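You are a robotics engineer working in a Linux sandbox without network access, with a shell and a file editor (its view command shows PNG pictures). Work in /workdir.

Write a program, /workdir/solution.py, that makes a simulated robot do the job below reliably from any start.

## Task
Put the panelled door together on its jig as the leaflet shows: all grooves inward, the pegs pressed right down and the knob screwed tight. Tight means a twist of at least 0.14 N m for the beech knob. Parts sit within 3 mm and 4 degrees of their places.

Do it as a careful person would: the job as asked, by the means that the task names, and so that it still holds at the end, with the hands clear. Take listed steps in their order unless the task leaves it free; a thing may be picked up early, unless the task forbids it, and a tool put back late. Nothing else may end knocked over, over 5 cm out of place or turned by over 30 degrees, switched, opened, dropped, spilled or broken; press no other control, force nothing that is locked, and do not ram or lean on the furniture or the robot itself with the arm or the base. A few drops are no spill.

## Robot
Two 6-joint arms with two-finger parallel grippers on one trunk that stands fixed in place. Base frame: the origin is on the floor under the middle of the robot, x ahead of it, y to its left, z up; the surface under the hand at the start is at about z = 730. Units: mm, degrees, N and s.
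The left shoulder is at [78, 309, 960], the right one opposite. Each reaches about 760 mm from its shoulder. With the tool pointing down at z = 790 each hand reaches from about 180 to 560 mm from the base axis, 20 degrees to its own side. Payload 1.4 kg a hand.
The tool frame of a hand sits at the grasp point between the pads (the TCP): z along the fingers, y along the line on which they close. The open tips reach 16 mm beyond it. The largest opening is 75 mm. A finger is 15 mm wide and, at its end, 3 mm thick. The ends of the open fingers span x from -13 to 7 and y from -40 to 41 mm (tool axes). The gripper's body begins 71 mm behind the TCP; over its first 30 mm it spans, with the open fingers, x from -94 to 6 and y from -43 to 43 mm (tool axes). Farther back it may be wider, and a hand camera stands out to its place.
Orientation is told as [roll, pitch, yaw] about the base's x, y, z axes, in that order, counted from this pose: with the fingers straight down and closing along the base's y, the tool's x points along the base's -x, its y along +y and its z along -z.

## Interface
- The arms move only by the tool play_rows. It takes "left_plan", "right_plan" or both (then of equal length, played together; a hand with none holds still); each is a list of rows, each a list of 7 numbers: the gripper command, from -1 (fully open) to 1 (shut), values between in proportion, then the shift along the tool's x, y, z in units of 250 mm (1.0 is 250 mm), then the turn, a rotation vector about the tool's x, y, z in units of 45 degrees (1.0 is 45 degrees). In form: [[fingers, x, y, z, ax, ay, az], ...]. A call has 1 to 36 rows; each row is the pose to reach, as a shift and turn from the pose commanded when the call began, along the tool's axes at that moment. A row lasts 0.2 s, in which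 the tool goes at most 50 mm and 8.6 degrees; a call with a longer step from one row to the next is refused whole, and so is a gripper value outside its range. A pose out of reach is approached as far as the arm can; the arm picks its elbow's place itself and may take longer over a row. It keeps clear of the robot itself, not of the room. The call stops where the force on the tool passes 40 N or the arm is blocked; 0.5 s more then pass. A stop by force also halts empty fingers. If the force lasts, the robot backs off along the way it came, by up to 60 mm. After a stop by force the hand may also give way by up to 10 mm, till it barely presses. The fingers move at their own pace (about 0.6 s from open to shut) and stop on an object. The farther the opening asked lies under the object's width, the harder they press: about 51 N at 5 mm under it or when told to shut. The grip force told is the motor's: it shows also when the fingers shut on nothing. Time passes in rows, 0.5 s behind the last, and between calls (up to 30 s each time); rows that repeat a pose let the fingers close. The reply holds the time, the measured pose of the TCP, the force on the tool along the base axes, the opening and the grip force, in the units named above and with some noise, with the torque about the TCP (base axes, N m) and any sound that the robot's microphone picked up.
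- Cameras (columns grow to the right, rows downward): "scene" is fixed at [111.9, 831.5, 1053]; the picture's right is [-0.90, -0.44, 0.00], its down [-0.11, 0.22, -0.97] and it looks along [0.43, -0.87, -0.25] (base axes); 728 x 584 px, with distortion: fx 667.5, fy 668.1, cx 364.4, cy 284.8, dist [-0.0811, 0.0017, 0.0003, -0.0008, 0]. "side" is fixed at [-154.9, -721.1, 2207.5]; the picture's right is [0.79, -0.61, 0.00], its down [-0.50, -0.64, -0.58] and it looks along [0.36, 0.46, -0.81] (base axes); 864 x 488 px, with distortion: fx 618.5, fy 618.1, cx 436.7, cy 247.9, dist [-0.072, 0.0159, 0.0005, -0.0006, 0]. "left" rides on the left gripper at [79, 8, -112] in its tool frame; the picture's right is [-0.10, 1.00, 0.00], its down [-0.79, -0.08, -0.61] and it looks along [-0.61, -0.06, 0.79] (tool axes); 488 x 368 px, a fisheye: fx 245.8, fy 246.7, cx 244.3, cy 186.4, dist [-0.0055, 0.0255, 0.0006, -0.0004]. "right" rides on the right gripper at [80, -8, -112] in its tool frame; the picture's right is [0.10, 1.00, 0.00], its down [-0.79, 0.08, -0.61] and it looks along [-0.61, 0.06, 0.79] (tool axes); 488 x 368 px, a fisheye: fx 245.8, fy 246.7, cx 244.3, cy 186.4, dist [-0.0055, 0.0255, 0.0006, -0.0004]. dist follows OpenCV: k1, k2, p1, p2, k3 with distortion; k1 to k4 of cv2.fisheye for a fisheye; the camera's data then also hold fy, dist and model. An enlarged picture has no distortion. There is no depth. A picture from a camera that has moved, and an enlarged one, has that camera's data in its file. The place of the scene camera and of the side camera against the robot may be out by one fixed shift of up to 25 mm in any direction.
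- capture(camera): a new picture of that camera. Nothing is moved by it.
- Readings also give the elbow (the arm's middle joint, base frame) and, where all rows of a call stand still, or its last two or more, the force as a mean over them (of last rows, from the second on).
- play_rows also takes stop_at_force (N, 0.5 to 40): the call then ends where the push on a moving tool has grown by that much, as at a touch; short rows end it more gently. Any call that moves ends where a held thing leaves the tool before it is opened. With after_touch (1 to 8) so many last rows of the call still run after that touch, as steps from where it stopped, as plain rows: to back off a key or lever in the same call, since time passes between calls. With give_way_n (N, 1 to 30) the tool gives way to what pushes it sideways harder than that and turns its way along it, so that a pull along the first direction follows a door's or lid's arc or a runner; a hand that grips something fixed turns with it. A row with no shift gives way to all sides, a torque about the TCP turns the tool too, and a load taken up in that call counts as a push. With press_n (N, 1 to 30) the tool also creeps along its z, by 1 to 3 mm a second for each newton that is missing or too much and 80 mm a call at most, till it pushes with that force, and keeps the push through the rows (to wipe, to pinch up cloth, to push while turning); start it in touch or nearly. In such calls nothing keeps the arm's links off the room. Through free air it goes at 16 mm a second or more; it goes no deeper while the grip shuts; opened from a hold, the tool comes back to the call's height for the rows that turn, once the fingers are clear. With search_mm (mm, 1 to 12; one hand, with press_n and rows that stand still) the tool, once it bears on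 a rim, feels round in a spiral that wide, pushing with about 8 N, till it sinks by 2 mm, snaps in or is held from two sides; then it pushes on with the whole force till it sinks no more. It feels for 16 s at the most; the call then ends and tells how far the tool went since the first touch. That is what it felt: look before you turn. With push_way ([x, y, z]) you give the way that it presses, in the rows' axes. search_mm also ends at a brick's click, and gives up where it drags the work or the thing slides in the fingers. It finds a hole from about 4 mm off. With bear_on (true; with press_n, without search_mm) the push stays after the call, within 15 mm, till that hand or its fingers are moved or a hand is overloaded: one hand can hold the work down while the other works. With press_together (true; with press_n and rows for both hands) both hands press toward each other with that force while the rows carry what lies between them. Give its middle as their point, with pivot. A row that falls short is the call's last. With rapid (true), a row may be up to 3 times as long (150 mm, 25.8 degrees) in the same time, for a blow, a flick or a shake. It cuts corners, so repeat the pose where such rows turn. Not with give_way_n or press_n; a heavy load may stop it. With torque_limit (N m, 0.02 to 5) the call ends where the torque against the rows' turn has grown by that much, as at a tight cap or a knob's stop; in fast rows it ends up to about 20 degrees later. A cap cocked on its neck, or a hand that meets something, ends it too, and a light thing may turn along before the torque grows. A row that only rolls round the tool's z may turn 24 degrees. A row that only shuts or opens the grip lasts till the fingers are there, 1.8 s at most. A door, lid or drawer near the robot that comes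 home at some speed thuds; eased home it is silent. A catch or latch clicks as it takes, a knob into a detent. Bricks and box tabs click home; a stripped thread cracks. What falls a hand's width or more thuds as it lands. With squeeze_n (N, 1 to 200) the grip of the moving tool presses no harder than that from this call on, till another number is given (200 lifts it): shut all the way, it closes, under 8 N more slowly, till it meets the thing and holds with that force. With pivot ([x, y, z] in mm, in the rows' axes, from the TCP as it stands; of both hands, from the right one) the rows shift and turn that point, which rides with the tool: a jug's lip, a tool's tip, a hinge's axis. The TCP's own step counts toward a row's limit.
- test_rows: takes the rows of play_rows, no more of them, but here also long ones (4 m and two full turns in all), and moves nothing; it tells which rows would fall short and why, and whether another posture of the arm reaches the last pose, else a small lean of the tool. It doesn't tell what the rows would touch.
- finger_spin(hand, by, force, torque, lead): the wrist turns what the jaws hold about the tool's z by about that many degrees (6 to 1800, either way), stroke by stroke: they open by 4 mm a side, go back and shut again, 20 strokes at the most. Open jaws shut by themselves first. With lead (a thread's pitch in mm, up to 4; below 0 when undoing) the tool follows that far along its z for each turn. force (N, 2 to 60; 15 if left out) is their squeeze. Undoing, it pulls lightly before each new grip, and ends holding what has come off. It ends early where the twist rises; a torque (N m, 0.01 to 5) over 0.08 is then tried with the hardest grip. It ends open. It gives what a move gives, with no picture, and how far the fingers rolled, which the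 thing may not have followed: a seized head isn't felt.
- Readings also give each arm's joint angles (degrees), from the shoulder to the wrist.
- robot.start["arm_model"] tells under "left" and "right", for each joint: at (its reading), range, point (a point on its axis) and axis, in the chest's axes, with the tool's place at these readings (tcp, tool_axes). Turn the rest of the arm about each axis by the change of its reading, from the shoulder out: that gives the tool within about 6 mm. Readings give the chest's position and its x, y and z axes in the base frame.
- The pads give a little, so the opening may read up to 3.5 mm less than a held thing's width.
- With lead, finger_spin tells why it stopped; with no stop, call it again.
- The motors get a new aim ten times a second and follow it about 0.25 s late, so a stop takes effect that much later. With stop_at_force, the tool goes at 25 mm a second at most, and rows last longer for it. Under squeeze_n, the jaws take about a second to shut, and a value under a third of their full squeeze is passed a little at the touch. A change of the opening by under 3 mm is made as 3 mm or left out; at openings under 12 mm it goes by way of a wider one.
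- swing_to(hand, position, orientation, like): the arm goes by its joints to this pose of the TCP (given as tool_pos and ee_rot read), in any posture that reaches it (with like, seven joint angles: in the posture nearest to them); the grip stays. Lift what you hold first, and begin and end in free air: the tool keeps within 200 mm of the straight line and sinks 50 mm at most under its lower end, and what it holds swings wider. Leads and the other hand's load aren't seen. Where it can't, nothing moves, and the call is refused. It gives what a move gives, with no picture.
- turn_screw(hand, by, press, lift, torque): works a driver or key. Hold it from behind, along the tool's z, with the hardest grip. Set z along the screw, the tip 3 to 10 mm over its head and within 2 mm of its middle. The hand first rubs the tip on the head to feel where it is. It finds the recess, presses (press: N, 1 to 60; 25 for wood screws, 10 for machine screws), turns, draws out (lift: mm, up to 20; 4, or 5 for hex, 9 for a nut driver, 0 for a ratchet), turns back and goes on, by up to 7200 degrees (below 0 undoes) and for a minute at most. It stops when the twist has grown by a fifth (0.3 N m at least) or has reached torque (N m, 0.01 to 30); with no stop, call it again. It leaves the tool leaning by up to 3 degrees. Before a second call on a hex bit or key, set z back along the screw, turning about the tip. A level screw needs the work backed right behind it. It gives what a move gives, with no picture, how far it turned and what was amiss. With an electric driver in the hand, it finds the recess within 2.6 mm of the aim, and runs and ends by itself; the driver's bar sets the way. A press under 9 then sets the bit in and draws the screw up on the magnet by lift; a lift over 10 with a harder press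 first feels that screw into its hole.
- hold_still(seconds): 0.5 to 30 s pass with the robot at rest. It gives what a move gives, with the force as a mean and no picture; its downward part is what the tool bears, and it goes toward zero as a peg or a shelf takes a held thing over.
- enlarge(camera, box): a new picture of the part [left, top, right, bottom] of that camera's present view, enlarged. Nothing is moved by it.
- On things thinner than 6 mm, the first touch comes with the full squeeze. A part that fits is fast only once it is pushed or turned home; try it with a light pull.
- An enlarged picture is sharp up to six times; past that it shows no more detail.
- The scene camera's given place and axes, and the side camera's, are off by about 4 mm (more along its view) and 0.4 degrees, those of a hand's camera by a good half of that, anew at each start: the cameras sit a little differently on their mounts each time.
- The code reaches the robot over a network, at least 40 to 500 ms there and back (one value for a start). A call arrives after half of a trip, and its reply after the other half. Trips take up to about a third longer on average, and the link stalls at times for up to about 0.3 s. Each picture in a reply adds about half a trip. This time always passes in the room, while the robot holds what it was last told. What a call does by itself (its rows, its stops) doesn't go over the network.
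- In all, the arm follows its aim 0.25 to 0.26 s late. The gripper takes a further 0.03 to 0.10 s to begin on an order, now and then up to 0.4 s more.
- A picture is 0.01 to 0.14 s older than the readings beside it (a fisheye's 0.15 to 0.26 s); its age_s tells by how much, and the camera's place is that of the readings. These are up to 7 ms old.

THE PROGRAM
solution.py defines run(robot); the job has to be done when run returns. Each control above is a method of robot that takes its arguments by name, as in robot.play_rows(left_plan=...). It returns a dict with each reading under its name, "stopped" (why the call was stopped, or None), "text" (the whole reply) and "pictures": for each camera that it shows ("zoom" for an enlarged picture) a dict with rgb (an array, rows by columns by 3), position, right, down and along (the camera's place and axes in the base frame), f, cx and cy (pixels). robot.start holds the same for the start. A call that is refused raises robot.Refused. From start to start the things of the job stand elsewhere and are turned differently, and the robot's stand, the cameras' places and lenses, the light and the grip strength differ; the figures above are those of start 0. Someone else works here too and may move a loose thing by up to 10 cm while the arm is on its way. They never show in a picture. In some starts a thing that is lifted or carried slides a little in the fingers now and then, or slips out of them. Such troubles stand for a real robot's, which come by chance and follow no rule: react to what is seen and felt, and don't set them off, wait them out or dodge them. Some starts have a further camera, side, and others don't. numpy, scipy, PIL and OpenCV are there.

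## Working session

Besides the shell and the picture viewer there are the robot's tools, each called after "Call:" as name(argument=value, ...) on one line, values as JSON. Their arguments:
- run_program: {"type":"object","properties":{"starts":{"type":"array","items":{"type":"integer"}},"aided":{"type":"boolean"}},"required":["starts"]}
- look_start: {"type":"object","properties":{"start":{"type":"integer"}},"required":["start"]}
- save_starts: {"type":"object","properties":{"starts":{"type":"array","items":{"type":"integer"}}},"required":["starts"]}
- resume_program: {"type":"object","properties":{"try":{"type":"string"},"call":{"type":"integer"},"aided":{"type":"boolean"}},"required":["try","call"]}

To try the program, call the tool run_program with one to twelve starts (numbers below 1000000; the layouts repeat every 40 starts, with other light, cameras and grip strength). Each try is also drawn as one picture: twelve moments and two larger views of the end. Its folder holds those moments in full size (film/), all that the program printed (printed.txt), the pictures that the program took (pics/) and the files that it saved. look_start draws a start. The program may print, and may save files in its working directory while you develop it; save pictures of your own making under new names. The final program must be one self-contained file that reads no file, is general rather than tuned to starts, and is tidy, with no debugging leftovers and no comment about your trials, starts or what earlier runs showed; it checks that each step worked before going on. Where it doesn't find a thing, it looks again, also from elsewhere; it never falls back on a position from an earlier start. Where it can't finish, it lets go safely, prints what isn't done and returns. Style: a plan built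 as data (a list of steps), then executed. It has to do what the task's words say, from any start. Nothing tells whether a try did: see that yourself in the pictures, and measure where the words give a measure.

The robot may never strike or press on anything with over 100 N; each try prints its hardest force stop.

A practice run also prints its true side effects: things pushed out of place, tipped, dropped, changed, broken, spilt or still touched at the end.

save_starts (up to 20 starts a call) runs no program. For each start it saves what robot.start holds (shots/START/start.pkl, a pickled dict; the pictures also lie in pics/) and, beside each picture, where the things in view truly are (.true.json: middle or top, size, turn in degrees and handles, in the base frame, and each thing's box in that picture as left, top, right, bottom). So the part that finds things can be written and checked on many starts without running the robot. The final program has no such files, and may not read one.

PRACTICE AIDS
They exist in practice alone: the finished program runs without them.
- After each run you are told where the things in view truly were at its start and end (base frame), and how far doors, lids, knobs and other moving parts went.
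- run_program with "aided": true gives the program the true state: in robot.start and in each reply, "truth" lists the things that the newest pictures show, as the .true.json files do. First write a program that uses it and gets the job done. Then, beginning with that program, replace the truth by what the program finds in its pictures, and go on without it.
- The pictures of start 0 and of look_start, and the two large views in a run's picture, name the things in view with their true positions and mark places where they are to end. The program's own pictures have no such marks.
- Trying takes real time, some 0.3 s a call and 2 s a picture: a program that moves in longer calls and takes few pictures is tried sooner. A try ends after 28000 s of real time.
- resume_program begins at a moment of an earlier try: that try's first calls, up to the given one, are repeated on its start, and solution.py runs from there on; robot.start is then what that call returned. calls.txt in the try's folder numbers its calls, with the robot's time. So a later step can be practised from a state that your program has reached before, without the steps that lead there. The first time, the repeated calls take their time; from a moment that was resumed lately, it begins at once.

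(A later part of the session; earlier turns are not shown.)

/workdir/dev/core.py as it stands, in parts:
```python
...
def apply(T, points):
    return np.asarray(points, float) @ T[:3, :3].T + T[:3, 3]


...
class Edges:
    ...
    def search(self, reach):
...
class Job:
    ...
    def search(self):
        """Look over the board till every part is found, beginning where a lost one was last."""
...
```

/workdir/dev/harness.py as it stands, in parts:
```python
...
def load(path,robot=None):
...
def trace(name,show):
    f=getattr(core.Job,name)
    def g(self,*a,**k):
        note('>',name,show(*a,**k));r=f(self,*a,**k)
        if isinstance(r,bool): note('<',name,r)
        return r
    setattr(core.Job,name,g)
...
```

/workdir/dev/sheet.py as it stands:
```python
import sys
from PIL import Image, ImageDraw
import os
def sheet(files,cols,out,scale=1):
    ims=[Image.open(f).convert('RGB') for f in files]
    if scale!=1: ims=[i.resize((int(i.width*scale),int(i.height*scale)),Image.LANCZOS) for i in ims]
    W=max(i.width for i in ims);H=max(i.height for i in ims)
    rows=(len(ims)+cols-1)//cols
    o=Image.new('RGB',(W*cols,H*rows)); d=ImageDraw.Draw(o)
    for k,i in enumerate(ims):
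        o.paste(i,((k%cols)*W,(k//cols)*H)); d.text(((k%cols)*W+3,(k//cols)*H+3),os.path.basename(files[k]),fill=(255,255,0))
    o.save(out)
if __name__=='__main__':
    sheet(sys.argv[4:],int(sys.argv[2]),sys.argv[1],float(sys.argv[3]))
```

```bash
cd /workdir; for s in 101 51; do echo "#### $s"; sed -n '/===== 11/,$p' runs/041_start$s/trace.txt | cut -c1-190 | head -42; done
```

```text
#### 101
[370 894s] ===== 11 knob stile
[370 894s] > pick knob stile left off26 tilt-8
[373 903s]  look l (146.2 25.1 65.0|-2.1 -8.2 -15.6) corr [-0.1 -0.6  0.6] ks:126/1.00/1.0 lm:32/0.47/0.0 F(146.6 -0.0 0.0|0.0 0.0 90.0) [-0.6 -0.4  0.1] 26.0
[377 915s] < pick True
[378 915s]  look l (146.0 28.9 58.7|-1.5 -7.4 -14.8) corr [0.2 0.8 0.2] ks:120/0.83/0.8 lm:28/0.46/0.0 L(145.9 3.2 20.2|0.8 0.6 90.1) [-1.5  0.5 -1.7] 4.5
[380 921s]  look l (-123.9 27.7 47.7|-1.7 -8.1 -14.8) corr [ 0.1  0.5 -0.4] ks:41/0.15/0.1 er:51/0.78/0.7 L(-123.5 1.8 9.3|0.7 -0.1 90.0) [ 0.6  0.9 -1.6] 4.5
[380 921s]  look l (-124.0 27.7 47.7|-1.7 -8.1 -14.8) corr [ 0.1  0.5 -0.4] ks:31/0.19/0.0 er:54/0.76/0.7 L(-123.6 2.0 9.5|4.3 -0.0 86.7) [ 0.6  0.9 -1.6] 4.5
[380 921s]  look l (-124.3 27.7 47.8|-1.7 -8.0 -14.9) corr [-0.3  0.6 -0.3] ks:56/0.05/0.0 L(-123.6 0.2 11.8|-12.0 -0.7 101.7) [ 0.6  0.9 -1.6] 4.5
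[382 925s]  look l (-124.7 26.2 40.3|-2.4 -8.1 -15.0) corr [ 0.  -0.1 -0.1] ks:0/0.00/0.0 er:67/0.75/0.0 er:33/0.58/0.1 L(-124.3 -0.1 2.2|0.1 -0.1 89.8) [-0.2 -0.2 -2.1] 4.5
[382 925s] > feed knob stile left off26 tilt-8
[385 932s]  look l (-119.1 26.8 37.8|-2.5 -8.3 -15.1) corr [-0.2 -0.8  0. ] ks:0/0.00/0.0 er:72/0.78/0.0 er:36/0.67/0.0 lp:23/0.26/0.3 sp:21/0.14/0.1 L(-118.6 0.4 -0.2|-0.1 -0.4 89.7) [ 0.7 
[387 935s]  look l (-116.7 27.2 38.1|-2.3 -7.5 -15.0) corr [-0.4 -0.6 -0. ] ks:29/0.10/0.1 er:52/0.71/0.6 L(-116.6 1.0 0.1|0.8 0.4 89.1) [-0.9 -0.3  0. ] 4.5
[387 935s]  look l (-116.6 27.1 38.1|-2.3 -7.5 -15.0) corr [-0.4 -0.6 -0. ] ks:35/0.29/0.0 L(-116.6 1.0 0.2|-4.6 0.4 95.0) [-0.9 -0.3  0. ] 4.5
[387 935s]  look l (-116.6 27.1 38.1|-2.3 -7.5 -15.0) corr [-0.4 -0.6 -0. ] ks:39/0.10/0.0 er:52/0.71/0.6 L(-116.4 1.4 4.9|8.7 0.2 84.6) [-0.9 -0.3  0. ] 4.5
[389 941s]  look l (-116.1 27.2 38.3|-1.8 -6.7 -14.6) corr [-0.4 -0.5  0.1] ks:68/0.32/0.0 L(-116.4 1.3 1.8|1.0 1.2 90.2) [-2.2  1.4  2. ] 4.5
[389 941s]  look l (-116.1 27.2 38.3|-1.8 -6.7 -14.6) corr [-0.4 -0.5  0.1] ks:73/0.30/0.0 L(-116.3 1.3 3.1|1.5 1.3 91.5) [-2.2  1.4  2. ] 4.5
[389 941s]  look l (-116.1 27.2 38.3|-1.8 -6.7 -14.6) corr [-0.4 -0.5  0.1] ks:72/0.31/0.0 L(-116.3 1.2 4.1|-2.8 1.5 88.2) [-2.2  1.4  2. ] 4.5
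[391 947s]  look l (-115.7 27.4 37.9|-1.7 -6.2 -15.2) corr [-0.4 -0.5 -0.1] ks:78/0.67/0.0 L(-116.7 1.6 0.1|0.2 1.7 89.1) [-2.5  0.   1.6] 4.5
[391 947s]  look l (-115.7 27.4 37.9|-1.7 -6.2 -15.2) corr [-0.4 -0.5 -0.1] ks:78/0.67/0.0 L(-116.7 1.6 0.1|0.1 1.6 89.0) [-2.5  0.   1.6] 4.5
[391 947s]  look l (-115.7 27.4 37.9|-1.7 -6.2 -15.2) corr [-0.4 -0.5 -0.1] ks:78/0.67/0.0 L(-116.8 1.7 0.2|-0.0 1.5 88.9) [-2.5  0.   1.6] 4.5
[393 952s]  look l (-115.3 27.3 37.9|-1.5 -6.1 -15.1) corr [-0.2 -0.3 -0. ] ks:79/0.73/0.0 L(-116.2 1.6 -0.7|0.5 1.9 89.2) [-2.5  0.1  1.8] 4.5
[393 952s]  look l (-115.3 27.3 37.9|-1.5 -6.1 -15.1) corr [-0.2 -0.3 -0. ] ks:79/0.72/0.0 L(-116.2 1.6 -0.7|0.5 2.0 89.3) [-2.5  0.1  1.8] 4.5
[393 952s]  look l (-115.3 27.3 37.9|-1.5 -6.1 -15.1) corr [-0.2 -0.3 -0. ] ks:79/0.72/0.0 L(-116.2 1.6 -0.8|0.6 2.2 89.3) [-2.5  0.1  1.8] 4.5
[395 958s]  look l (-114.6 27.7 37.9|-1.1 -5.8 -15.2) corr [-0.3 -0.4  0. ] ks:89/0.74/0.1 L(-115.8 2.2 -1.1|0.7 1.7 89.5) [-1.8  0.3  1.6] 4.5
[395 958s]  look l (-114.6 27.7 37.9|-1.1 -5.8 -15.2) corr [-0.3 -0.4  0. ] ks:88/0.76/0.2 L(-116.0 2.2 -0.8|0.4 0.4 89.1) [-1.8  0.3  1.6] 4.5
[395 958s]  look l (-114.6 27.7 37.9|-1.1 -5.8 -15.2) corr [-0.3 -0.4  0. ] ks:87/0.78/0.2 L(-116.3 2.0 -0.3|0.1 -1.0 88.9) [-1.8  0.3  1.6] 4.5
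[397 964s]  look l (-114.2 27.3 37.6|-1.3 -5.8 -15.3) corr [-0.3 -0.1 -0.1] ks:89/0.80/0.3 L(-115.4 2.1 -1.9|0.9 1.1 89.6) [-3.2 -1.3  1.5] 4.5
[397 964s]  look l (-114.2 27.3 37.6|-1.3 -5.8 -15.3) corr [-0.3 -0.1 -0.1] ks:90/0.80/0.3 L(-115.4 2.4 -1.9|0.7 0.6 89.4) [-3.2 -1.3  1.5] 4.5
[397 964s]  look l (-114.1 27.3 37.6|-1.3 -5.8 -15.3) corr [-0.3 -0.1 -0.1] ks:89/0.80/0.3 L(-115.4 2.9 -1.8|0.3 -0.4 89.1) [-3.2 -1.3  1.5] 4.5
[397 964s] < feed False
[399 968s]  look l (-129.6 29.6 38.4|-1.1 -6.4 -14.3) corr [0.7 1.  0.1] ks:0/0.00/0.0 er:60/0.82/0.3 er:24/0.38/0.0 L(-130.0 4.3 -1.1|0.9 0.5 90.6) [ 0.3  0.3 -1.6] 4.5
[399 968s] > release knob stile left off26 tilt-8
[403 973s]  look l (-129.7 29.8 61.6|-1.1 -6.4 -14.4) corr [0.3 0.4 0. ] ks:0/0.00/0.0 mr:17/0.71/0.7 F(-129.9 4.4 0.0|0.0 0.0 90.6) [-1.7  0.3 -0.2] 17.5
[403 973s] knob stile: the knob stile sticks. Trying again.
[405 980s]  look l (7.0 96.2 214.7|0.0 0.1 90.0) corr [-0.3 -0.3  0.4] ks:0/0.00/0.0 F(-129.9 4.4 0.0|0.0 0.0 90.6) [ 0.3  0.5 -0.1] 17.5
[405 980s] > pick knob stile left off26 tilt8
[408 994s]  look l (-128.1 30.1 59.6|4.0 6.7 -30.3) corr [ 1.  -0.6 -0.6] ks:173/0.98/1.0 F(-130.9 4.5 0.0|0.0 0.0 89.8) [-0.7 -0.1 -0.2] 25.5
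[411 1003s] < pick True
[412 1003s]  look l (-127.7 29.5 59.4|4.3 6.9 -30.1) corr [ 0.5 -0.4 -0.2] ks:158/0.99/1.0 L(-129.3 4.7 21.8|0.4 -0.4 89.9) [ 0.1  0.2 -1.1] 4.5
[414 1006s]  look l (-123.3 25.4 48.7|4.0 7.1 -30.4) corr [-0.1 -0.7 -0. ] ks:157/1.00/1.0 L(-125.1 0.5 11.1|0.0 -0.4 89.6) [-0.6 -0.6 -2.2] 4.5
[416 1010s]  look l (-120.8 25.9 39.8|4.1 7.2 -29.8) corr [0.1 0.2 0. ] ks:164/1.00/1.0 L(-122.4 1.1 2.2|-0.1 -0.4 90.2) [ 0.1 -0.1 -2. ] 4.5
[416 1010s] > feed knob stile left off26 tilt8
#### 51
[352 883s] ===== 11 knob stile
[352 883s] > pick knob stile left off26 tilt-24
[356 901s]  look l (146.2 28.4 65.7|-12.3 -21.4 -29.9) corr [0.2 1.3 0.9] ks:118/1.00/1.0 lm:43/0.44/0.0 F(147.0 0.0 0.0|0.0 0.0 90.0) [ 2.5 -0.2  0.1] 26.0
[360 912s] < pick True
[361 912s]  look l (143.1 27.5 61.8|-11.9 -20.6 -30.0) corr [-0.8 -0.7 -0.1] ks:106/0.76/0.7 lm:50/0.46/0.0 L(147.4 -0.2 23.7|-0.2 -0.3 90.0) [-1.7  0.5 -1.2] 4.5
[361 912s]  look l (143.1 27.5 61.8|-11.9 -20.6 -30.0) corr [-0.8 -0.7 -0.1] ks:106/0.79/0.7 lm:50/0.46/0.0 L(147.7 -0.1 23.6|-0.3 -0.6 89.8) [-1.7  0.5 -1.2] 4.5
[361 912s]  look l (143.1 27.6 61.8|-11.9 -20.6 -30.0) corr [-0.8 -0.7 -0.1] ks:114/0.68/0.0 lm:50/0.46/0.0 L(146.4 -0.5 9.4|0.7 -5.9 90.6) [-1.7  0.5 -1.2] 4.5
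[363 919s]  look l (-127.9 29.4 48.5|-11.3 -20.3 -29.7) corr [-0.1  0.6 -0.7] ks:140/0.96/0.9 L(-123.9 2.0 10.2|0.5 -0.0 90.3) [-0.4 -0.3 -1.3] 4.5
[365 923s]  look l (-129.4 28.9 38.1|-11.6 -20.0 -30.2) corr [-0.3 -0.2 -0. ] ks:175/0.98/1.0 L(-125.7 1.2 0.1|0.0 -0.2 89.8) [ 0.2 -0.2 -0.7] 4.5
[365 923s] > feed knob stile left off26 tilt-24
[368 930s]  look l (-125.3 28.5 37.8|-11.4 -19.9 -30.1) corr [-0.7 -0.9  0.3] ks:175/0.99/1.0 L(-121.6 0.8 -0.2|-0.1 -0.2 89.5) [-1.5  0.3  0. ] 4.5
[370 933s]  look l (-123.6 28.1 38.0|-11.5 -19.1 -30.4) corr [-0.3 -0.4  0.2] ks:175/0.98/1.0 L(-120.5 0.2 0.3|-0.0 0.4 90.3) [-1.2 -0.8  3.3] 4.5
[372 938s]  look l (-117.6 27.2 37.9|-11.4 -20.0 -29.9) corr [-0.1  0.   0.1] ks:149/0.99/1.0 L(-113.6 -0.9 0.5|0.1 0.1 93.1) [0.2 0.3 2. ] 4.5
[374 942s]  look l (-117.3 27.3 38.0|-11.8 -19.2 -30.5) corr [-0.6 -0.5  0.2] ks:151/0.99/1.0 L(-113.7 -1.0 0.9|0.2 0.8 93.3) [-0.9  0.   0.3] 4.5
[376 947s]  look l (-116.9 27.4 38.2|-11.8 -18.8 -30.5) corr [-0.3 -0.5  0.1] ks:151/0.99/1.0 L(-113.5 -0.9 1.0|0.1 1.2 93.3) [-2.6 -0.3  1.5] 4.5
[378 952s]  look l (-116.4 27.0 38.4|-11.7 -18.3 -30.4) corr [-0.5 -0.2  0.1] ks:151/1.00/1.0 L(-113.2 -1.0 1.0|0.0 1.5 93.3) [-3.7  0.   3.1] 4.5
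[380 957s]  look l (-116.0 26.9 38.5|-12.0 -18.2 -30.7) corr [-0.5 -0.4 -0.2] ks:151/0.99/1.0 L(-113.0 -0.9 1.0|0.0 1.6 93.4) [-2.7 -1.   2.7] 4.5
[382 962s]  look l (-115.4 26.8 38.5|-12.2 -18.0 -30.8) corr [-0.3 -0.2 -0.1] ks:152/0.99/1.0 L(-112.6 -0.7 1.0|-0.1 1.8 93.3) [-2.8 -1.7  2.8] 4.5
[384 968s]  look l (-114.8 26.1 38.4|-12.3 -17.7 -30.8) corr [-0.6 -0.5  0.1] ks:152/0.98/1.0 L(-112.4 -1.0 0.8|-0.1 1.9 93.3) [-5.2 -0.7  3.9] 4.5
[384 968s] < feed False
[386 971s]  look l (-123.5 28.5 37.8|-13.4 -19.7 -33.7) corr [2.3 2.  0.1] ks:157/0.99/1.0 L(-120.4 1.1 0.7|0.0 -0.3 93.2) [1.4 1.1 1.5] 4.5
[386 971s] > release knob stile left off26 tilt-24
[390 977s]  look l (-122.7 28.4 59.1|-13.6 -20.1 -33.7) corr [-0.6 -0.3 -0.4] ks:171/1.00/1.0 F(-119.5 1.6 0.0|0.0 0.0 93.3) [-0.6  0.8 -0.5] 18.5
[390 977s] knob stile: the knob stile sticks. Trying again.
[393 982s] > pick knob stile left off26 tilt0
[396 988s]  look l (-120.4 25.6 62.9|-0.3 -0.4 -41.7) corr [-0.1 -0.4 -0. ] ks:130/1.00/1.0 F(-119.5 1.7 0.0|0.0 0.0 93.3) [-1.1  0.3 -0.6] 25.5
[399 996s] < pick True
[400 996s]  look l (-120.5 27.1 52.1|0.3 0.4 -41.6) corr [ 0.3 -0.2 -0.7] ks:111/0.96/0.9 L(-120.9 3.5 14.2|2.3 0.6 92.8) [ 0.3 -2.3 -3.7] 4.5
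[402 1000s]  look l (-120.6 27.1 48.7|-1.5 -0.8 -44.0) corr [1.  1.1 0.4] ks:105/0.97/1.0 L(-121.2 3.0 11.4|1.4 0.0 92.1) [-0.5  0.3 -1.7] 4.5
[404 1004s]  look l (-122.2 23.9 39.2|-2.9 -0.9 -46.3) corr [-0.6 -0.5  0.6] j:32/0.66/0.7 ks:102/1.00/1.0 mr:41/0.80/0.5 L(-123.4 -1.5 2.7|-1.1 0.4 90.4) [-0.4 -0.6 -0.9] 4.5
[404 1004s] > feed knob stile left off26 tilt0
[407 1010s]  look l (-118.1 23.7 38.2|-1.8 -1.2 -46.7) corr [-1.  -0.4 -0.2] ks:101/1.00/1.0 L(-119.1 -1.5 1.9|-0.8 0.3 90.5) [-0.1 -0.3  2.7] 4.5
[409 1014s]  look l (-114.2 24.2 38.0|-2.0 -1.1 -46.5) corr [-0.4 -0.4 -0.3] ks:97/1.00/1.0 L(-115.1 -1.4 2.7|-1.0 0.9 92.0) [-0.6 -0.7 -0.5] 4.5
[411 1017s]  look l (-113.2 24.4 38.0|-2.2 -0.7 -46.5) corr [-0.4 -0.3 -0.1] ks:94/1.00/1.0 L(-114.3 -1.5 3.2|-1.0 1.6 92.5) [-2.2 -0.3  0.6] 4.5
[413 1022s]  look l (-113.0 24.2 38.0|-1.8 -0.3 -46.5) corr [-0.5 -0.2 -0.1] ks:94/1.00/1.0 L(-114.2 -1.5 3.2|-0.9 2.0 92.6) [-1.8 -0.5  0.7] 4.5
[415 1027s]  look l (-112.6 24.1 38.1|-2.0 0.0 -46.6) corr [-0.3 -0.2  0. ] ks:94/1.00/1.0 L(-114.0 -1.5 3.3|-0.8 2.3 92.6) [-1.8 -1.2  1.1] 4.5
[417 1032s]  look l (-112.1 23.8 38.2|-1.7 0.4 -46.5) corr [-0.8 -0.2 -0.1] ks:94/1.00/1.0 L(-113.8 -1.6 3.2|-0.7 2.6 92.8) [-2.1 -1.9  2.3] 4.5
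[419 1037s]  look l (-111.7 23.5 38.1|-2.1 0.5 -46.6) corr [-0.5  0.  -0.1] ks:91/1.00/1.0 mr:38/0.79/0.5 L(-113.5 -1.8 3.1|-0.7 2.5 92.9) [-2.4 -1.7  2.4] 4.5
[421 1042s]  look l (-111.0 22.9 37.9|-1.9 0.9 -46.7) corr [-0.6 -0.3  0.2] ks:91/1.00/1.0 L(-113.2 -1.9 2.7|-0.4 2.8 93.1) [-3.3 -1.7  0.6] 4.5
[421 1042s] < feed False
[423 1046s]  look l (-117.6 23.3 38.2|-2.5 -3.1 -48.8) corr [2.8 0.8 0.6] j:18/0.67/0.7 ks:89/1.00/1.0 mr:43/0.81/0.5 L(-118.1 -1.7 3.4|-0.8 -0.9 92.0) [ 1.5  0.4 -1.1] 4.5
[423 1046s] > release knob stile left off26 tilt0
```

```bash
cd /workdir; ls runs/041_start101/ | head -20 | tr '\n' ' '; ls runs/041_start101/film | head -30 | tr '\n' ' '; cd runs; python3 ../dev/sheet.py /tmp/a.png 3 0.9 041_start101/look_0380.jpg 041_start101/look_0397.jpg 041_start101/look_0405.jpg 041_start51/look_0370.jpg 041_start51/look_0384.jpg 041_start51/look_0421.jpg; sed -n '/===== 11/,$p' 041_start101/trace.txt | cut -c1-190 | tail -n +43 | awk '!s[$1]++' | head -40
```

```text
calls.txt film film.png log.pkl look_0005.jpg look_0008.jpg look_0011.jpg look_0013.jpg look_0017.jpg look_0021.jpg look_0023.jpg look_0025.jpg look_0029.jpg look_0031.jpg look_0033.jpg look_0035.jpg look_0039.jpg look_0042.jpg look_0046.jpg look_0048.jpg 00_0s.png 01_61s.png 02_112s.png 03_145s.png 04_187s.png 05_276s.png 06_347s.png 07_484s.png 08_602s.png 09_753s.png 10_1035s.png 11_1124s.png [419 1016s]  look l (-115.4 24.6 37.9|4.2 7.0 -30.4) corr [-0.7 -0.3  0.1] ks:164/1.00/1.0 L(-117.3 -0.1 0.1|0.0 -0.9 88.9) [-0.6 -0.6 -0.5] 4.5
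[421 1020s]  look l (-114.1 25.1 37.8|4.2 8.4 -29.9) corr [-0.9 -0.3 -0. ] ks:164/0.99/1.0 L(-116.8 0.4 0.1|-0.1 0.1 88.7) [-0.4 -0.7  1.2] 4.5
[423 1025s]  look l (-113.5 25.2 38.1|4.6 9.1 -29.7) corr [-0.8 -0.   0.1] ks:165/0.98/1.0 L(-116.7 0.8 0.3|-0.1 0.5 88.7) [-3.1 -0.1  0.5] 4.5
[425 1030s]  look l (-113.4 25.4 38.0|4.6 9.3 -29.7) corr [-0.5  0.   0.1] ks:165/0.99/1.0 L(-116.8 0.9 0.4|-0.2 0.5 88.7) [-1.8 -0.3  0.1] 4.5
[427 1035s]  look l (-113.1 25.2 38.3|4.5 9.4 -29.7) corr [-0.3 -0.  -0.1] ks:166/0.99/1.0 L(-116.6 0.8 0.6|-0.1 0.4 88.7) [-2.4 -0.5 -0.8] 4.5
[429 1040s]  look l (-112.5 23.7 38.1|4.6 9.7 -30.1) corr [-0.6  0.   0.2] ks:165/1.00/1.0 L(-116.6 -0.4 0.5|-0.1 0.5 88.7) [-2.3 -0.2 -1.1] 4.5
[431 1045s]  look l (-112.0 23.7 38.0|4.6 10.2 -30.0) corr [-0.8 -0.2 -0. ] ks:165/1.00/1.0 L(-116.5 -0.2 0.4|-0.1 0.6 88.7) [-2.1 -1.3  0.7] 4.5
[433 1048s]  look l (-118.3 22.6 37.7|4.5 8.4 -27.9) corr [2.3 0.4 0.1] ks:168/0.98/1.0 L(-120.9 -1.2 0.0|-0.2 -1.8 89.3) [ 0.5 -1.   0.3] 4.5
[437 1054s]  look l (-118.4 22.9 60.2|4.5 8.4 -27.9) corr [ 0.9 -0.1 -0.3] ks:171/0.98/1.0 F(-121.4 -1.3 0.0|0.0 0.0 89.3) [-0.2  1.1  0.2] 17.5
[440 1061s]  look l (-119.7 24.1 59.6|5.8 5.7 -45.4) corr [ 0.6 -0.1 -0.2] ks:106/0.99/1.0 F(-121.4 -1.2 0.0|0.0 0.0 89.3) [0.4 0.8 0.1] 26.5
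[443 1069s] < pick True
[444 1069s]  look l (-119.1 21.8 60.3|5.6 5.4 -45.7) corr [ 0.2 -0.8 -0.2] ks:99/0.99/1.0 L(-121.0 -2.3 22.7|-0.3 -0.2 89.6) [-0.9 -0.3 -1.6] 4.5
[446 1072s]  look l (-122.9 25.2 48.1|6.0 5.5 -45.1) corr [-0.  -0.4 -0.1] ks:101/0.98/1.0 L(-124.5 1.5 10.5|-0.0 -0.4 90.2) [-0.3  0.6 -2. ] 4.5
[448 1076s]  look l (-122.6 24.2 39.8|6.3 5.7 -45.4) corr [-0.  -0.3 -0. ] ks:101/0.97/0.9 L(-124.4 0.6 2.4|-0.3 -0.5 89.8) [-0.6  0.5 -0.5] 4.5
[451 1082s]  look l (-118.8 23.7 37.6|6.6 6.2 -45.4) corr [-0.8  0.2 -0.3] ks:100/0.99/1.0 L(-120.9 0.1 0.3|-0.5 -0.3 89.3) [-1.7 -0.2  0.7] 4.5
[453 1086s]  look l (-114.7 23.0 37.4|6.5 6.1 -45.3) corr [-0.4 -0.1  0.1] ks:104/0.96/0.9 L(-116.8 -0.5 0.1|-0.5 -0.9 88.5) [-1.4 -0.6  0.3] 4.5
[455 1090s]  look l (-114.4 23.2 37.7|6.5 7.1 -45.0) corr [-0.5 -0.4 -0.1] ks:105/0.99/1.0 L(-117.0 -0.4 0.6|-0.5 -0.4 88.5) [-2.1  0.9 -2.1] 4.5
[457 1095s]  look l (-113.8 23.9 37.5|6.8 7.5 -44.7) corr [-0.6  0.3  0. ] ks:108/0.98/0.8 L(-116.6 0.5 0.1|-0.5 -0.4 88.5) [-2.7  0.   1.5] 4.5
[459 1100s]  look l (-113.5 24.6 37.7|6.8 7.8 -44.9) corr [-0.4 -0.2  0. ] ks:107/1.00/1.0 L(-116.6 1.2 0.5|-0.5 -0.3 88.5) [-3.5  0.1 -1. ] 4.5
[461 1105s]  look l (-113.3 24.4 37.5|7.3 8.2 -45.1) corr [-0.7  0.1 -0.1] ks:107/0.97/1.0 L(-116.7 1.3 0.3|-0.5 -0.1 88.5) [-4.  -0.6 -0.2] 4.5
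[463 1110s]  look l (-113.0 23.2 37.3|7.5 8.2 -45.1) corr [-0.4  0.1 -0. ] ks:106/0.99/1.0 L(-116.5 0.2 0.0|-0.4 -0.4 88.5) [-3.7 -0.5  0.1] 4.5
[465 1115s]  look l (-112.4 23.4 37.4|7.1 8.7 -45.2) corr [-0.5 -0.2 -0.1] ks:107/0.98/1.0 L(-116.2 0.5 0.3|-0.5 -0.4 88.6) [-3.5 -1.3 -0.3] 4.5
[467 1118s]  look l (-120.6 20.6 37.8|7.1 8.5 -43.2) corr [ 2.3 -0.2  0.4] ks:109/0.99/1.0 L(-123.4 -2.1 0.6|-0.5 -1.1 90.0) [ 0.5 -0.1 -0.6] 4.5
[471 1123s]  look l (-120.6 21.4 62.7|7.0 8.5 -43.3) corr [ 0.3 -0.5  0.1] ks:122/0.98/1.0 F(-123.7 -1.9 0.0|0.0 0.0 90.0) [-0.6  0.1  0. ] 17.5
```

View /tmp/a.png

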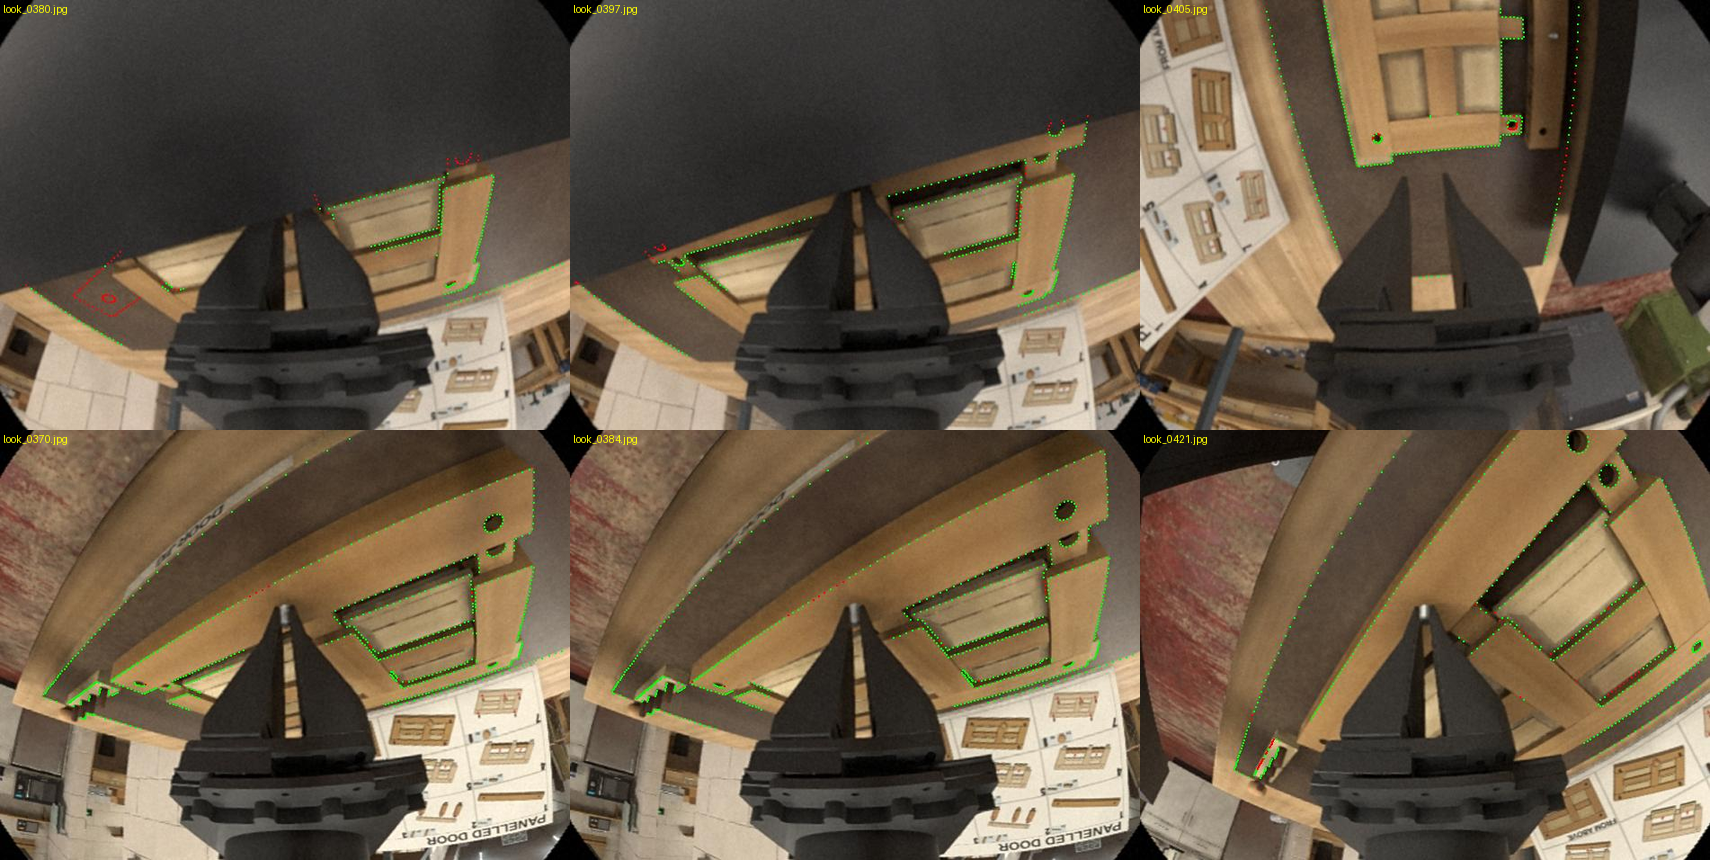

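```bash
cd /workdir; cat > /tmp/ten.py <<'E'
import sys,re,glob;sys.path.insert(0,'/workdir/dev')
from harness import *
for run in sys.argv[1:]:
    tr=open(run+'/trace.txt').read()
    out=[]
    for k in (5,6,7,8,9,10,11,12):
        m=re.search(r'\[(\d+) \d+s\] ===== %d '%k,tr)
        if not m: continue
        try: job=load(f'{run}/snap_{m.group(1)}.pkl')
        except Exception as e: continue
        rails=sorted([t for t in job.world.things if 'rail' in t.kind],key=lambda t:t.T[1,3])
        e=[]
        for t,y in zip(rails,(-140,26,140)):
            p=apply(t.T,[(-89.7,0,0),(89.7,0,0)]);p=p[p[:,0].argsort()];e.append('%+.1f'%(p[0,1]-y))
        out.append('%d:'%k+','.join(e))
    print(run[-8:],' '.join(out),'sticks',tr.count('stile sticks'))
E
OMP_NUM_THREADS=1 python3 /tmp/ten.py runs/041_* runs/040_*
```

```text
start101 5:+0.9,-0.2,+0.9 6:+0.7,-2.5,-1.9 7:-2.2,-1.5,-1.9 8:-1.1,+1.1,-1.9 9:-0.9,-2.6,-2.2 10:-1.3,-4.5,-1.4 11:-5.5,-2.0,-1.5 sticks 3
start104  sticks 0
start125 5:+1.2,-0.4,+1.0 6:+1.0,+0.4,+1.4 7:+0.3,+1.1,+1.5 8:+0.1,+0.8,+1.9 9:+0.3,-1.4,-0.8 10:-0.6,-1.9,+1.7 11:-0.6,-0.2,+1.7 12:+3.8,+0.5,+1.1 sticks 1
_start46  sticks 0
_start47 5:+0.9,+2.8,+0.3 6:+0.7,-0.7,-1.9 7:+0.7,+1.6,-1.8 8:-0.2,+1.1,-1.8 9:-0.1,-1.6,+0.5 10:-0.1,-1.2,-0.2 sticks 0
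_start49 5:+0.6,+0.3,-0.7 6:+0.8,-0.8,-0.9 7:+1.4,+1.1,-0.8 8:-0.4,-0.1,-0.8 9:-0.5,-0.9,-0.9 10:-0.5,-1.4,+0.0 11:-1.2,+1.3,-0.0 12:-0.7,+0.5,-0.2 sticks 0
_start50 5:+0.2,-0.4,-0.5 6:+0.2,-0.1,-0.4 7:-0.1,+1.4,-0.3 8:-0.7,+1.5,-0.2 9:-0.8,-2.3,-0.5 10:-0.9,-1.6,+5.0 11:-1.2,-0.6,+4.9 sticks 0
_start51 5:+0.2,+0.6,+0.4 6:+0.6,+0.0,+0.4 7:+0.1,+0.5,+0.5 8:+0.1,+0.5,+0.6 9:+0.1,-1.8,-0.5 10:+0.1,-0.5,+5.0 11:-0.4,+1.2,+5.0 sticks 3
_start52 5:+0.7,+0.1,+0.8 6:+0.9,-0.6,-0.3 7:-0.7,+1.4,-0.2 8:-0.6,+1.2,-0.1 9:-0.7,-1.5,-0.9 10:+0.1,-1.8,+1.2 11:-0.3,+0.6,+1.2 12:-0.6,+0.5,-0.2 sticks 0
_start56 5:+0.2,+1.9,+0.2 6:+0.0,+0.3,-0.3 7:+0.8,+0.4,-0.3 8:+0.5,+1.0,+0.5 9:+0.6,-1.0,-0.3 10:-0.7,-0.5,+2.6 11:-0.6,-0.0,+2.6 sticks 2
_start60 5:+0.3,-0.5,+0.5 6:+0.2,-0.8,-0.6 7:+0.1,+1.1,-0.5 8:-0.9,-0.0,-0.5 9:-0.9,-1.7,-0.5 10:-0.9,-0.1,+4.3 11:-0.1,+1.1,+4.3 12:-1.8,+0.5,+0.2 sticks 2
_start82 5:-0.9,+0.8,+0.3 6:-1.4,-1.1,-1.3 7:+0.9,+2.6,-1.1 8:-0.2,-0.2,-0.8 9:-0.3,-2.3,-0.9 10:-1.8,-1.8,-1.1 11:-4.0,+0.3,-1.1 12:-2.5,-0.4,-0.3 sticks 2
_start43 5:+0.6,+0.5,+0.4 6:+0.4,-0.3,+0.1 7:-0.6,-1.3,+0.1 8:-0.6,-1.6,+0.1 9:-0.8,+1.4,+0.1 10:-0.5,+1.1,+0.1 11:-0.2,+0.3,+0.0 12:-0.2,-0.2,+1.2 sticks 0
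_start61 5:+0.6,+0.1,-0.3 6:+0.5,-7.1,-2.4 7:+1.1,+1.8,-2.3 sticks 0
_start64  sticks 0
_start85 5:-0.1,-0.1,+0.0 6:-0.3,+0.1,+0.5 7:+0.5,+0.6,+0.6 8:+0.6,-1.3,-0.1 9:-0.0,+1.4,-0.1 10:+0.4,-0.7,+0.8 11:-0.0,+0.9,+0.8 sticks 0
```

```bash
cd /workdir; for s in 125 82 49 52 60 56 50; do echo "#### $s"; sed -n '/===== 11/,/DONE 11/p' runs/041_start$s/trace.txt | awk '!s[$1]++ || !/look/' | sed -n '/> feed/,/< feed/p' | grep -o 'L([^)]*)\|feed.*' | sed 's/|[^ ]* [^ ]*//' | tr '\n' ' ' | cut -c1-900; echo; done
```

```text
#### 125
feed knob stile right off26 tilt-8 L(-121.9 1.0 -0.6 90.3) L(-119.4 0.9 -0.8 90.3) L(-115.2 0.0 -0.6 91.1) L(-113.6 -0.1 -0.7 91.1) L(-112.8 -0.2 1.0 92.8) L(-112.4 0.0 1.1 93.3) L(-111.9 -0.4 0.5 93.3) L(-110.7 -1.0 0.0 93.5) L(-110.1 -1.5 -0.5 93.6) feed False feed knob stile right off26 tilt8 L(-118.7 1.8 2.7 91.7) L(-115.1 1.8 2.5 91.8) L(-110.2 1.4 1.9 91.3) L(-106.5 1.1 1.9 91.3) L(-91.2 1.8 2.2 89.5) feed True 

#### 82
feed knob stile left off26 tilt-32 L(-121.9 0.4 0.1 89.8) L(-120.2 0.8 0.1 89.6) L(-114.4 0.8 -0.1 87.5) L(-114.4 0.5 -0.0 87.5) L(-112.3 0.9 -0.1 86.8) L(-112.5 0.8 -0.0 86.7) L(-112.2 1.0 -0.1 86.6) L(-111.2 1.6 -0.3 86.5) L(-111.1 1.6 -0.4 86.4) feed False feed knob stile left off26 tilt0 L(-116.6 -0.6 0.1 88.6) L(-112.2 0.2 -0.1 87.0) L(-112.5 0.4 0.2 86.9) L(-112.0 1.1 0.2 86.7) L(-111.9 1.2 0.4 86.7) L(-111.7 1.2 0.3 86.7) L(-111.3 1.8 0.4 86.6) L(-111.2 2.1 0.3 86.5) feed False feed knob stile left off26 tilt0 L(-120.4 0.4 0.3 89.5) L(-115.2 0.4 -0.1 88.1) L(-110.2 -0.2 -0.0 87.4) L(-106.6 0.1 -0.0 87.7) L(-92.8 -0.4 0.4 89.7) feed True 

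#### 49
feed knob stile left off26 tilt16 L(-120.4 -0.6 -0.1 90.2) L(-115.2 0.1 0.1 90.5) L(-110.1 0.0 0.0 90.4) L(-105.1 -0.1 0.1 90.1) L(-92.3 -0.3 0.1 90.2) feed True 

#### 52
feed knob stile left off26 tilt8 L(-121.4 -0.8 0.1 89.8) L(-117.6 -0.6 -0.2 91.2) L(-113.5 0.6 -0.0 91.6) L(-109.3 0.8 0.0 91.1) L(-104.7 0.3 0.2 91.0) L(-92.3 -0.7 0.3 90.2) feed True 

#### 60
feed knob stile left off26 tilt0 L(-119.5 0.1 0.2 90.3) L(-114.8 -0.6 -0.5 92.2) L(-113.3 -0.3 -1.3 93.0) L(-113.3 -0.0 -1.5 93.1) L(-113.1 -0.2 -1.3 93.3) L(-112.9 -0.1 -1.0 93.4) L(-112.3 -0.5 -0.7 93.6) L(-112.0 -0.9 -0.2 93.7) feed False feed knob stile left off26 tilt0 L(-120.2 -0.5 2.6 91.5) L(-115.0 -0.7 2.5 92.0) L(-115.0 -0.8 2.8 92.0) L(-114.5 -0.9 2.7 92.2) L(-114.5 -1.0 2.7 92.3) L(-114.2 -1.3 2.9 92.4) L(-113.6 -1.7 3.1 92.6) L(-112.9 -2.0 3.0 92.9) feed False feed knob stile left off26 tilt0 L(-118.3 -0.9 1.1 90.9) L(-111.2 -0.8 2.6 92.1) L(-106.2 -0.4 2.3 91.5) L(-94.5 -0.6 2.6 90.3) L(-94.5 -0.1 2.8 89.9) L(-94.2 0.4 2.6 89.9) L(-93.4 0.7 2.5 89.8) feed True 

#### 56
feed knob stile right off26 tilt-24 L(-118.9 -0.6 0.1 90.6) L(-117.4 -1.4 0.5 91.3) L(-113.4 -0.5 1.4 92.6) L(-113.1 -1.1 1.4 92.8) L(-113.4 -1.4 1.7 92.9) L(-113.2 -1.6 1.5 92.9) L(-112.4 -1.5 1.1 93.1) L(-112.2 -1.2 1.0 93.1) L(-111.6 -0.8 0.6 93.3) feed False feed knob stile right off26 tilt0 L(-122.6 0.7 3.1 90.2) L(-120.8 1.1 3.1 90.4) L(-119.2 0.8 2.8 90.8) L(-118.7 0.7 2.6 90.9) L(-117.9 -0.1 2.4 91.2) L(-115.8 -1.5 2.0 91.9) feed False 

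#### 50
```

```bash
cd /workdir; for s in 51 60 50 56; do echo "#### $s"; sed -n '/===== 9/,/DONE 9/p' runs/041_start$s/trace.txt | awk '!s[$1]++ || !/look/' | sed -n '/> feed/,$p' | grep -o '^\[[0-9]*\|[LF]([^)]*)\|feed.*\|nudge\|release' | sed 's/|[^ ]* [^ ]*//' | tr '\n' ' ' | cut -c1-900; echo; done; for s in 101 82; do echo "#### $s"; sed -n '/===== 10/,/DONE 10/p' runs/041_start$s/trace.txt | awk '!s[$1]++ || !/look/' | sed -n '/> feed/,$p' | grep -o '^\[[0-9]*\|[LF]([^)]*)\|feed.*\|nudge\|release' | sed 's/|[^ ]* [^ ]*//' | tr '\n' ' ' | cut -c1-900; echo; done
```

```text
#### 51
[287 feed short panel right off0 tilt-8 [291 L(-99.8 82.9 -0.1 90.0) [293 L(-91.3 82.5 -0.2 90.1) [295 L(-84.6 81.1 0.1 90.1) [297 L(-70.8 81.5 0.3 89.9) [297 feed True [297 release [301 F(-71.3 81.7 0.0 89.9) [301 nudge [306 F(-71.3 81.7 0.0 89.9) [311 F(-50.5 81.3 0.0 89.7) [311 

#### 60
[289 feed short panel right off0 tilt-8 [293 L(-99.7 83.0 -0.3 90.3) [295 L(-92.5 82.9 -0.6 90.1) [297 L(-84.3 81.3 -0.5 90.1) [299 L(-70.2 81.2 0.1 90.2) [299 feed True [299 release [303 F(-70.2 82.0 0.0 90.0) [303 nudge [308 F(-70.3 81.9 0.0 90.1) [313 F(-49.8 81.9 0.0 89.8) [313 

#### 50
[305 feed short panel right off0 tilt-16 [309 L(-97.4 81.2 0.3 89.8) [311 L(-88.0 80.9 0.1 89.6) [313 L(-73.5 77.3 0.7 89.3) [315 L(-104.0 80.5 0.6 89.4) [315 release [319 F(-103.2 80.9 0.0 89.6) [319 [322 [327 F(-103.6 81.0 0.0 89.6) [331 [332 L(-106.0 80.8 22.7 -90.6) [334 L(-111.0 83.1 7.1 -90.2) [336 L(-108.2 80.6 0.2 -90.6) [336 feed short panel left off0 tilt0 [340 L(-106.2 81.6 -0.6 -90.3) [342 L(-97.5 82.1 -0.6 -90.1) [344 L(-93.6 81.4 -0.5 -90.2) [346 L(-87.9 81.4 -0.3 -90.0) [348 L(-71.5 80.1 -0.0 -90.2) [348 feed True [348 release [352 F(-71.9 80.2 0.0 -90.0) [352 nudge [355 F(-72.1 80.3 0.0 -90.0) [361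 F(-50.5 80.3 0.0 -90.0) [361 

#### 56
[318 feed short panel right off0 tilt0 [322 L(-99.3 83.2 -0.7 90.4) [324 L(-90.6 81.8 -0.6 90.1) [326 L(-72.6 84.3 -0.1 90.2) [328 L(-68.0 81.3 0.4 90.3) [328 feed True [328 release [332 F(-67.9 81.6 0.0 90.3) [332 nudge [335 F(-68.0 81.7 0.0 90.2) [340 F(-50.8 82.2 0.0 90.0) [340 

#### 101
[346 feed long panel left off0 tilt-16 [350 L(-103.0 -56.5 0.1 -90.2) [352 L(-97.9 -55.6 0.3 -90.3) [354 L(-91.0 -55.6 0.4 -90.2) [356 L(-84.2 -55.9 0.3 -90.4) [358 L(-70.7 -57.9 0.8 -90.3) [358 feed True [358 release [362 F(-70.7 -58.6 0.0 -90.4) [362 nudge [365 F(-70.8 -58.4 0.0 -90.3) [370 F(-50.9 -58.5 0.0 -90.4) [370 

#### 82
[379 feed long panel right off0 tilt-8 [383 L(-99.8 -53.8 0.9 90.3) [385 L(-92.0 -55.8 0.5 90.1) [387 L(-83.6 -55.6 0.5 90.2) [389 L(-70.2 -55.6 0.7 90.1) [389 feed True [389 release [393 F(-70.3 -55.2 0.0 90.1) [393 nudge [397 F(-70.3 -55.2 0.0 90.2) [402 F(-50.5 -55.5 0.0 90.4) [402 
```

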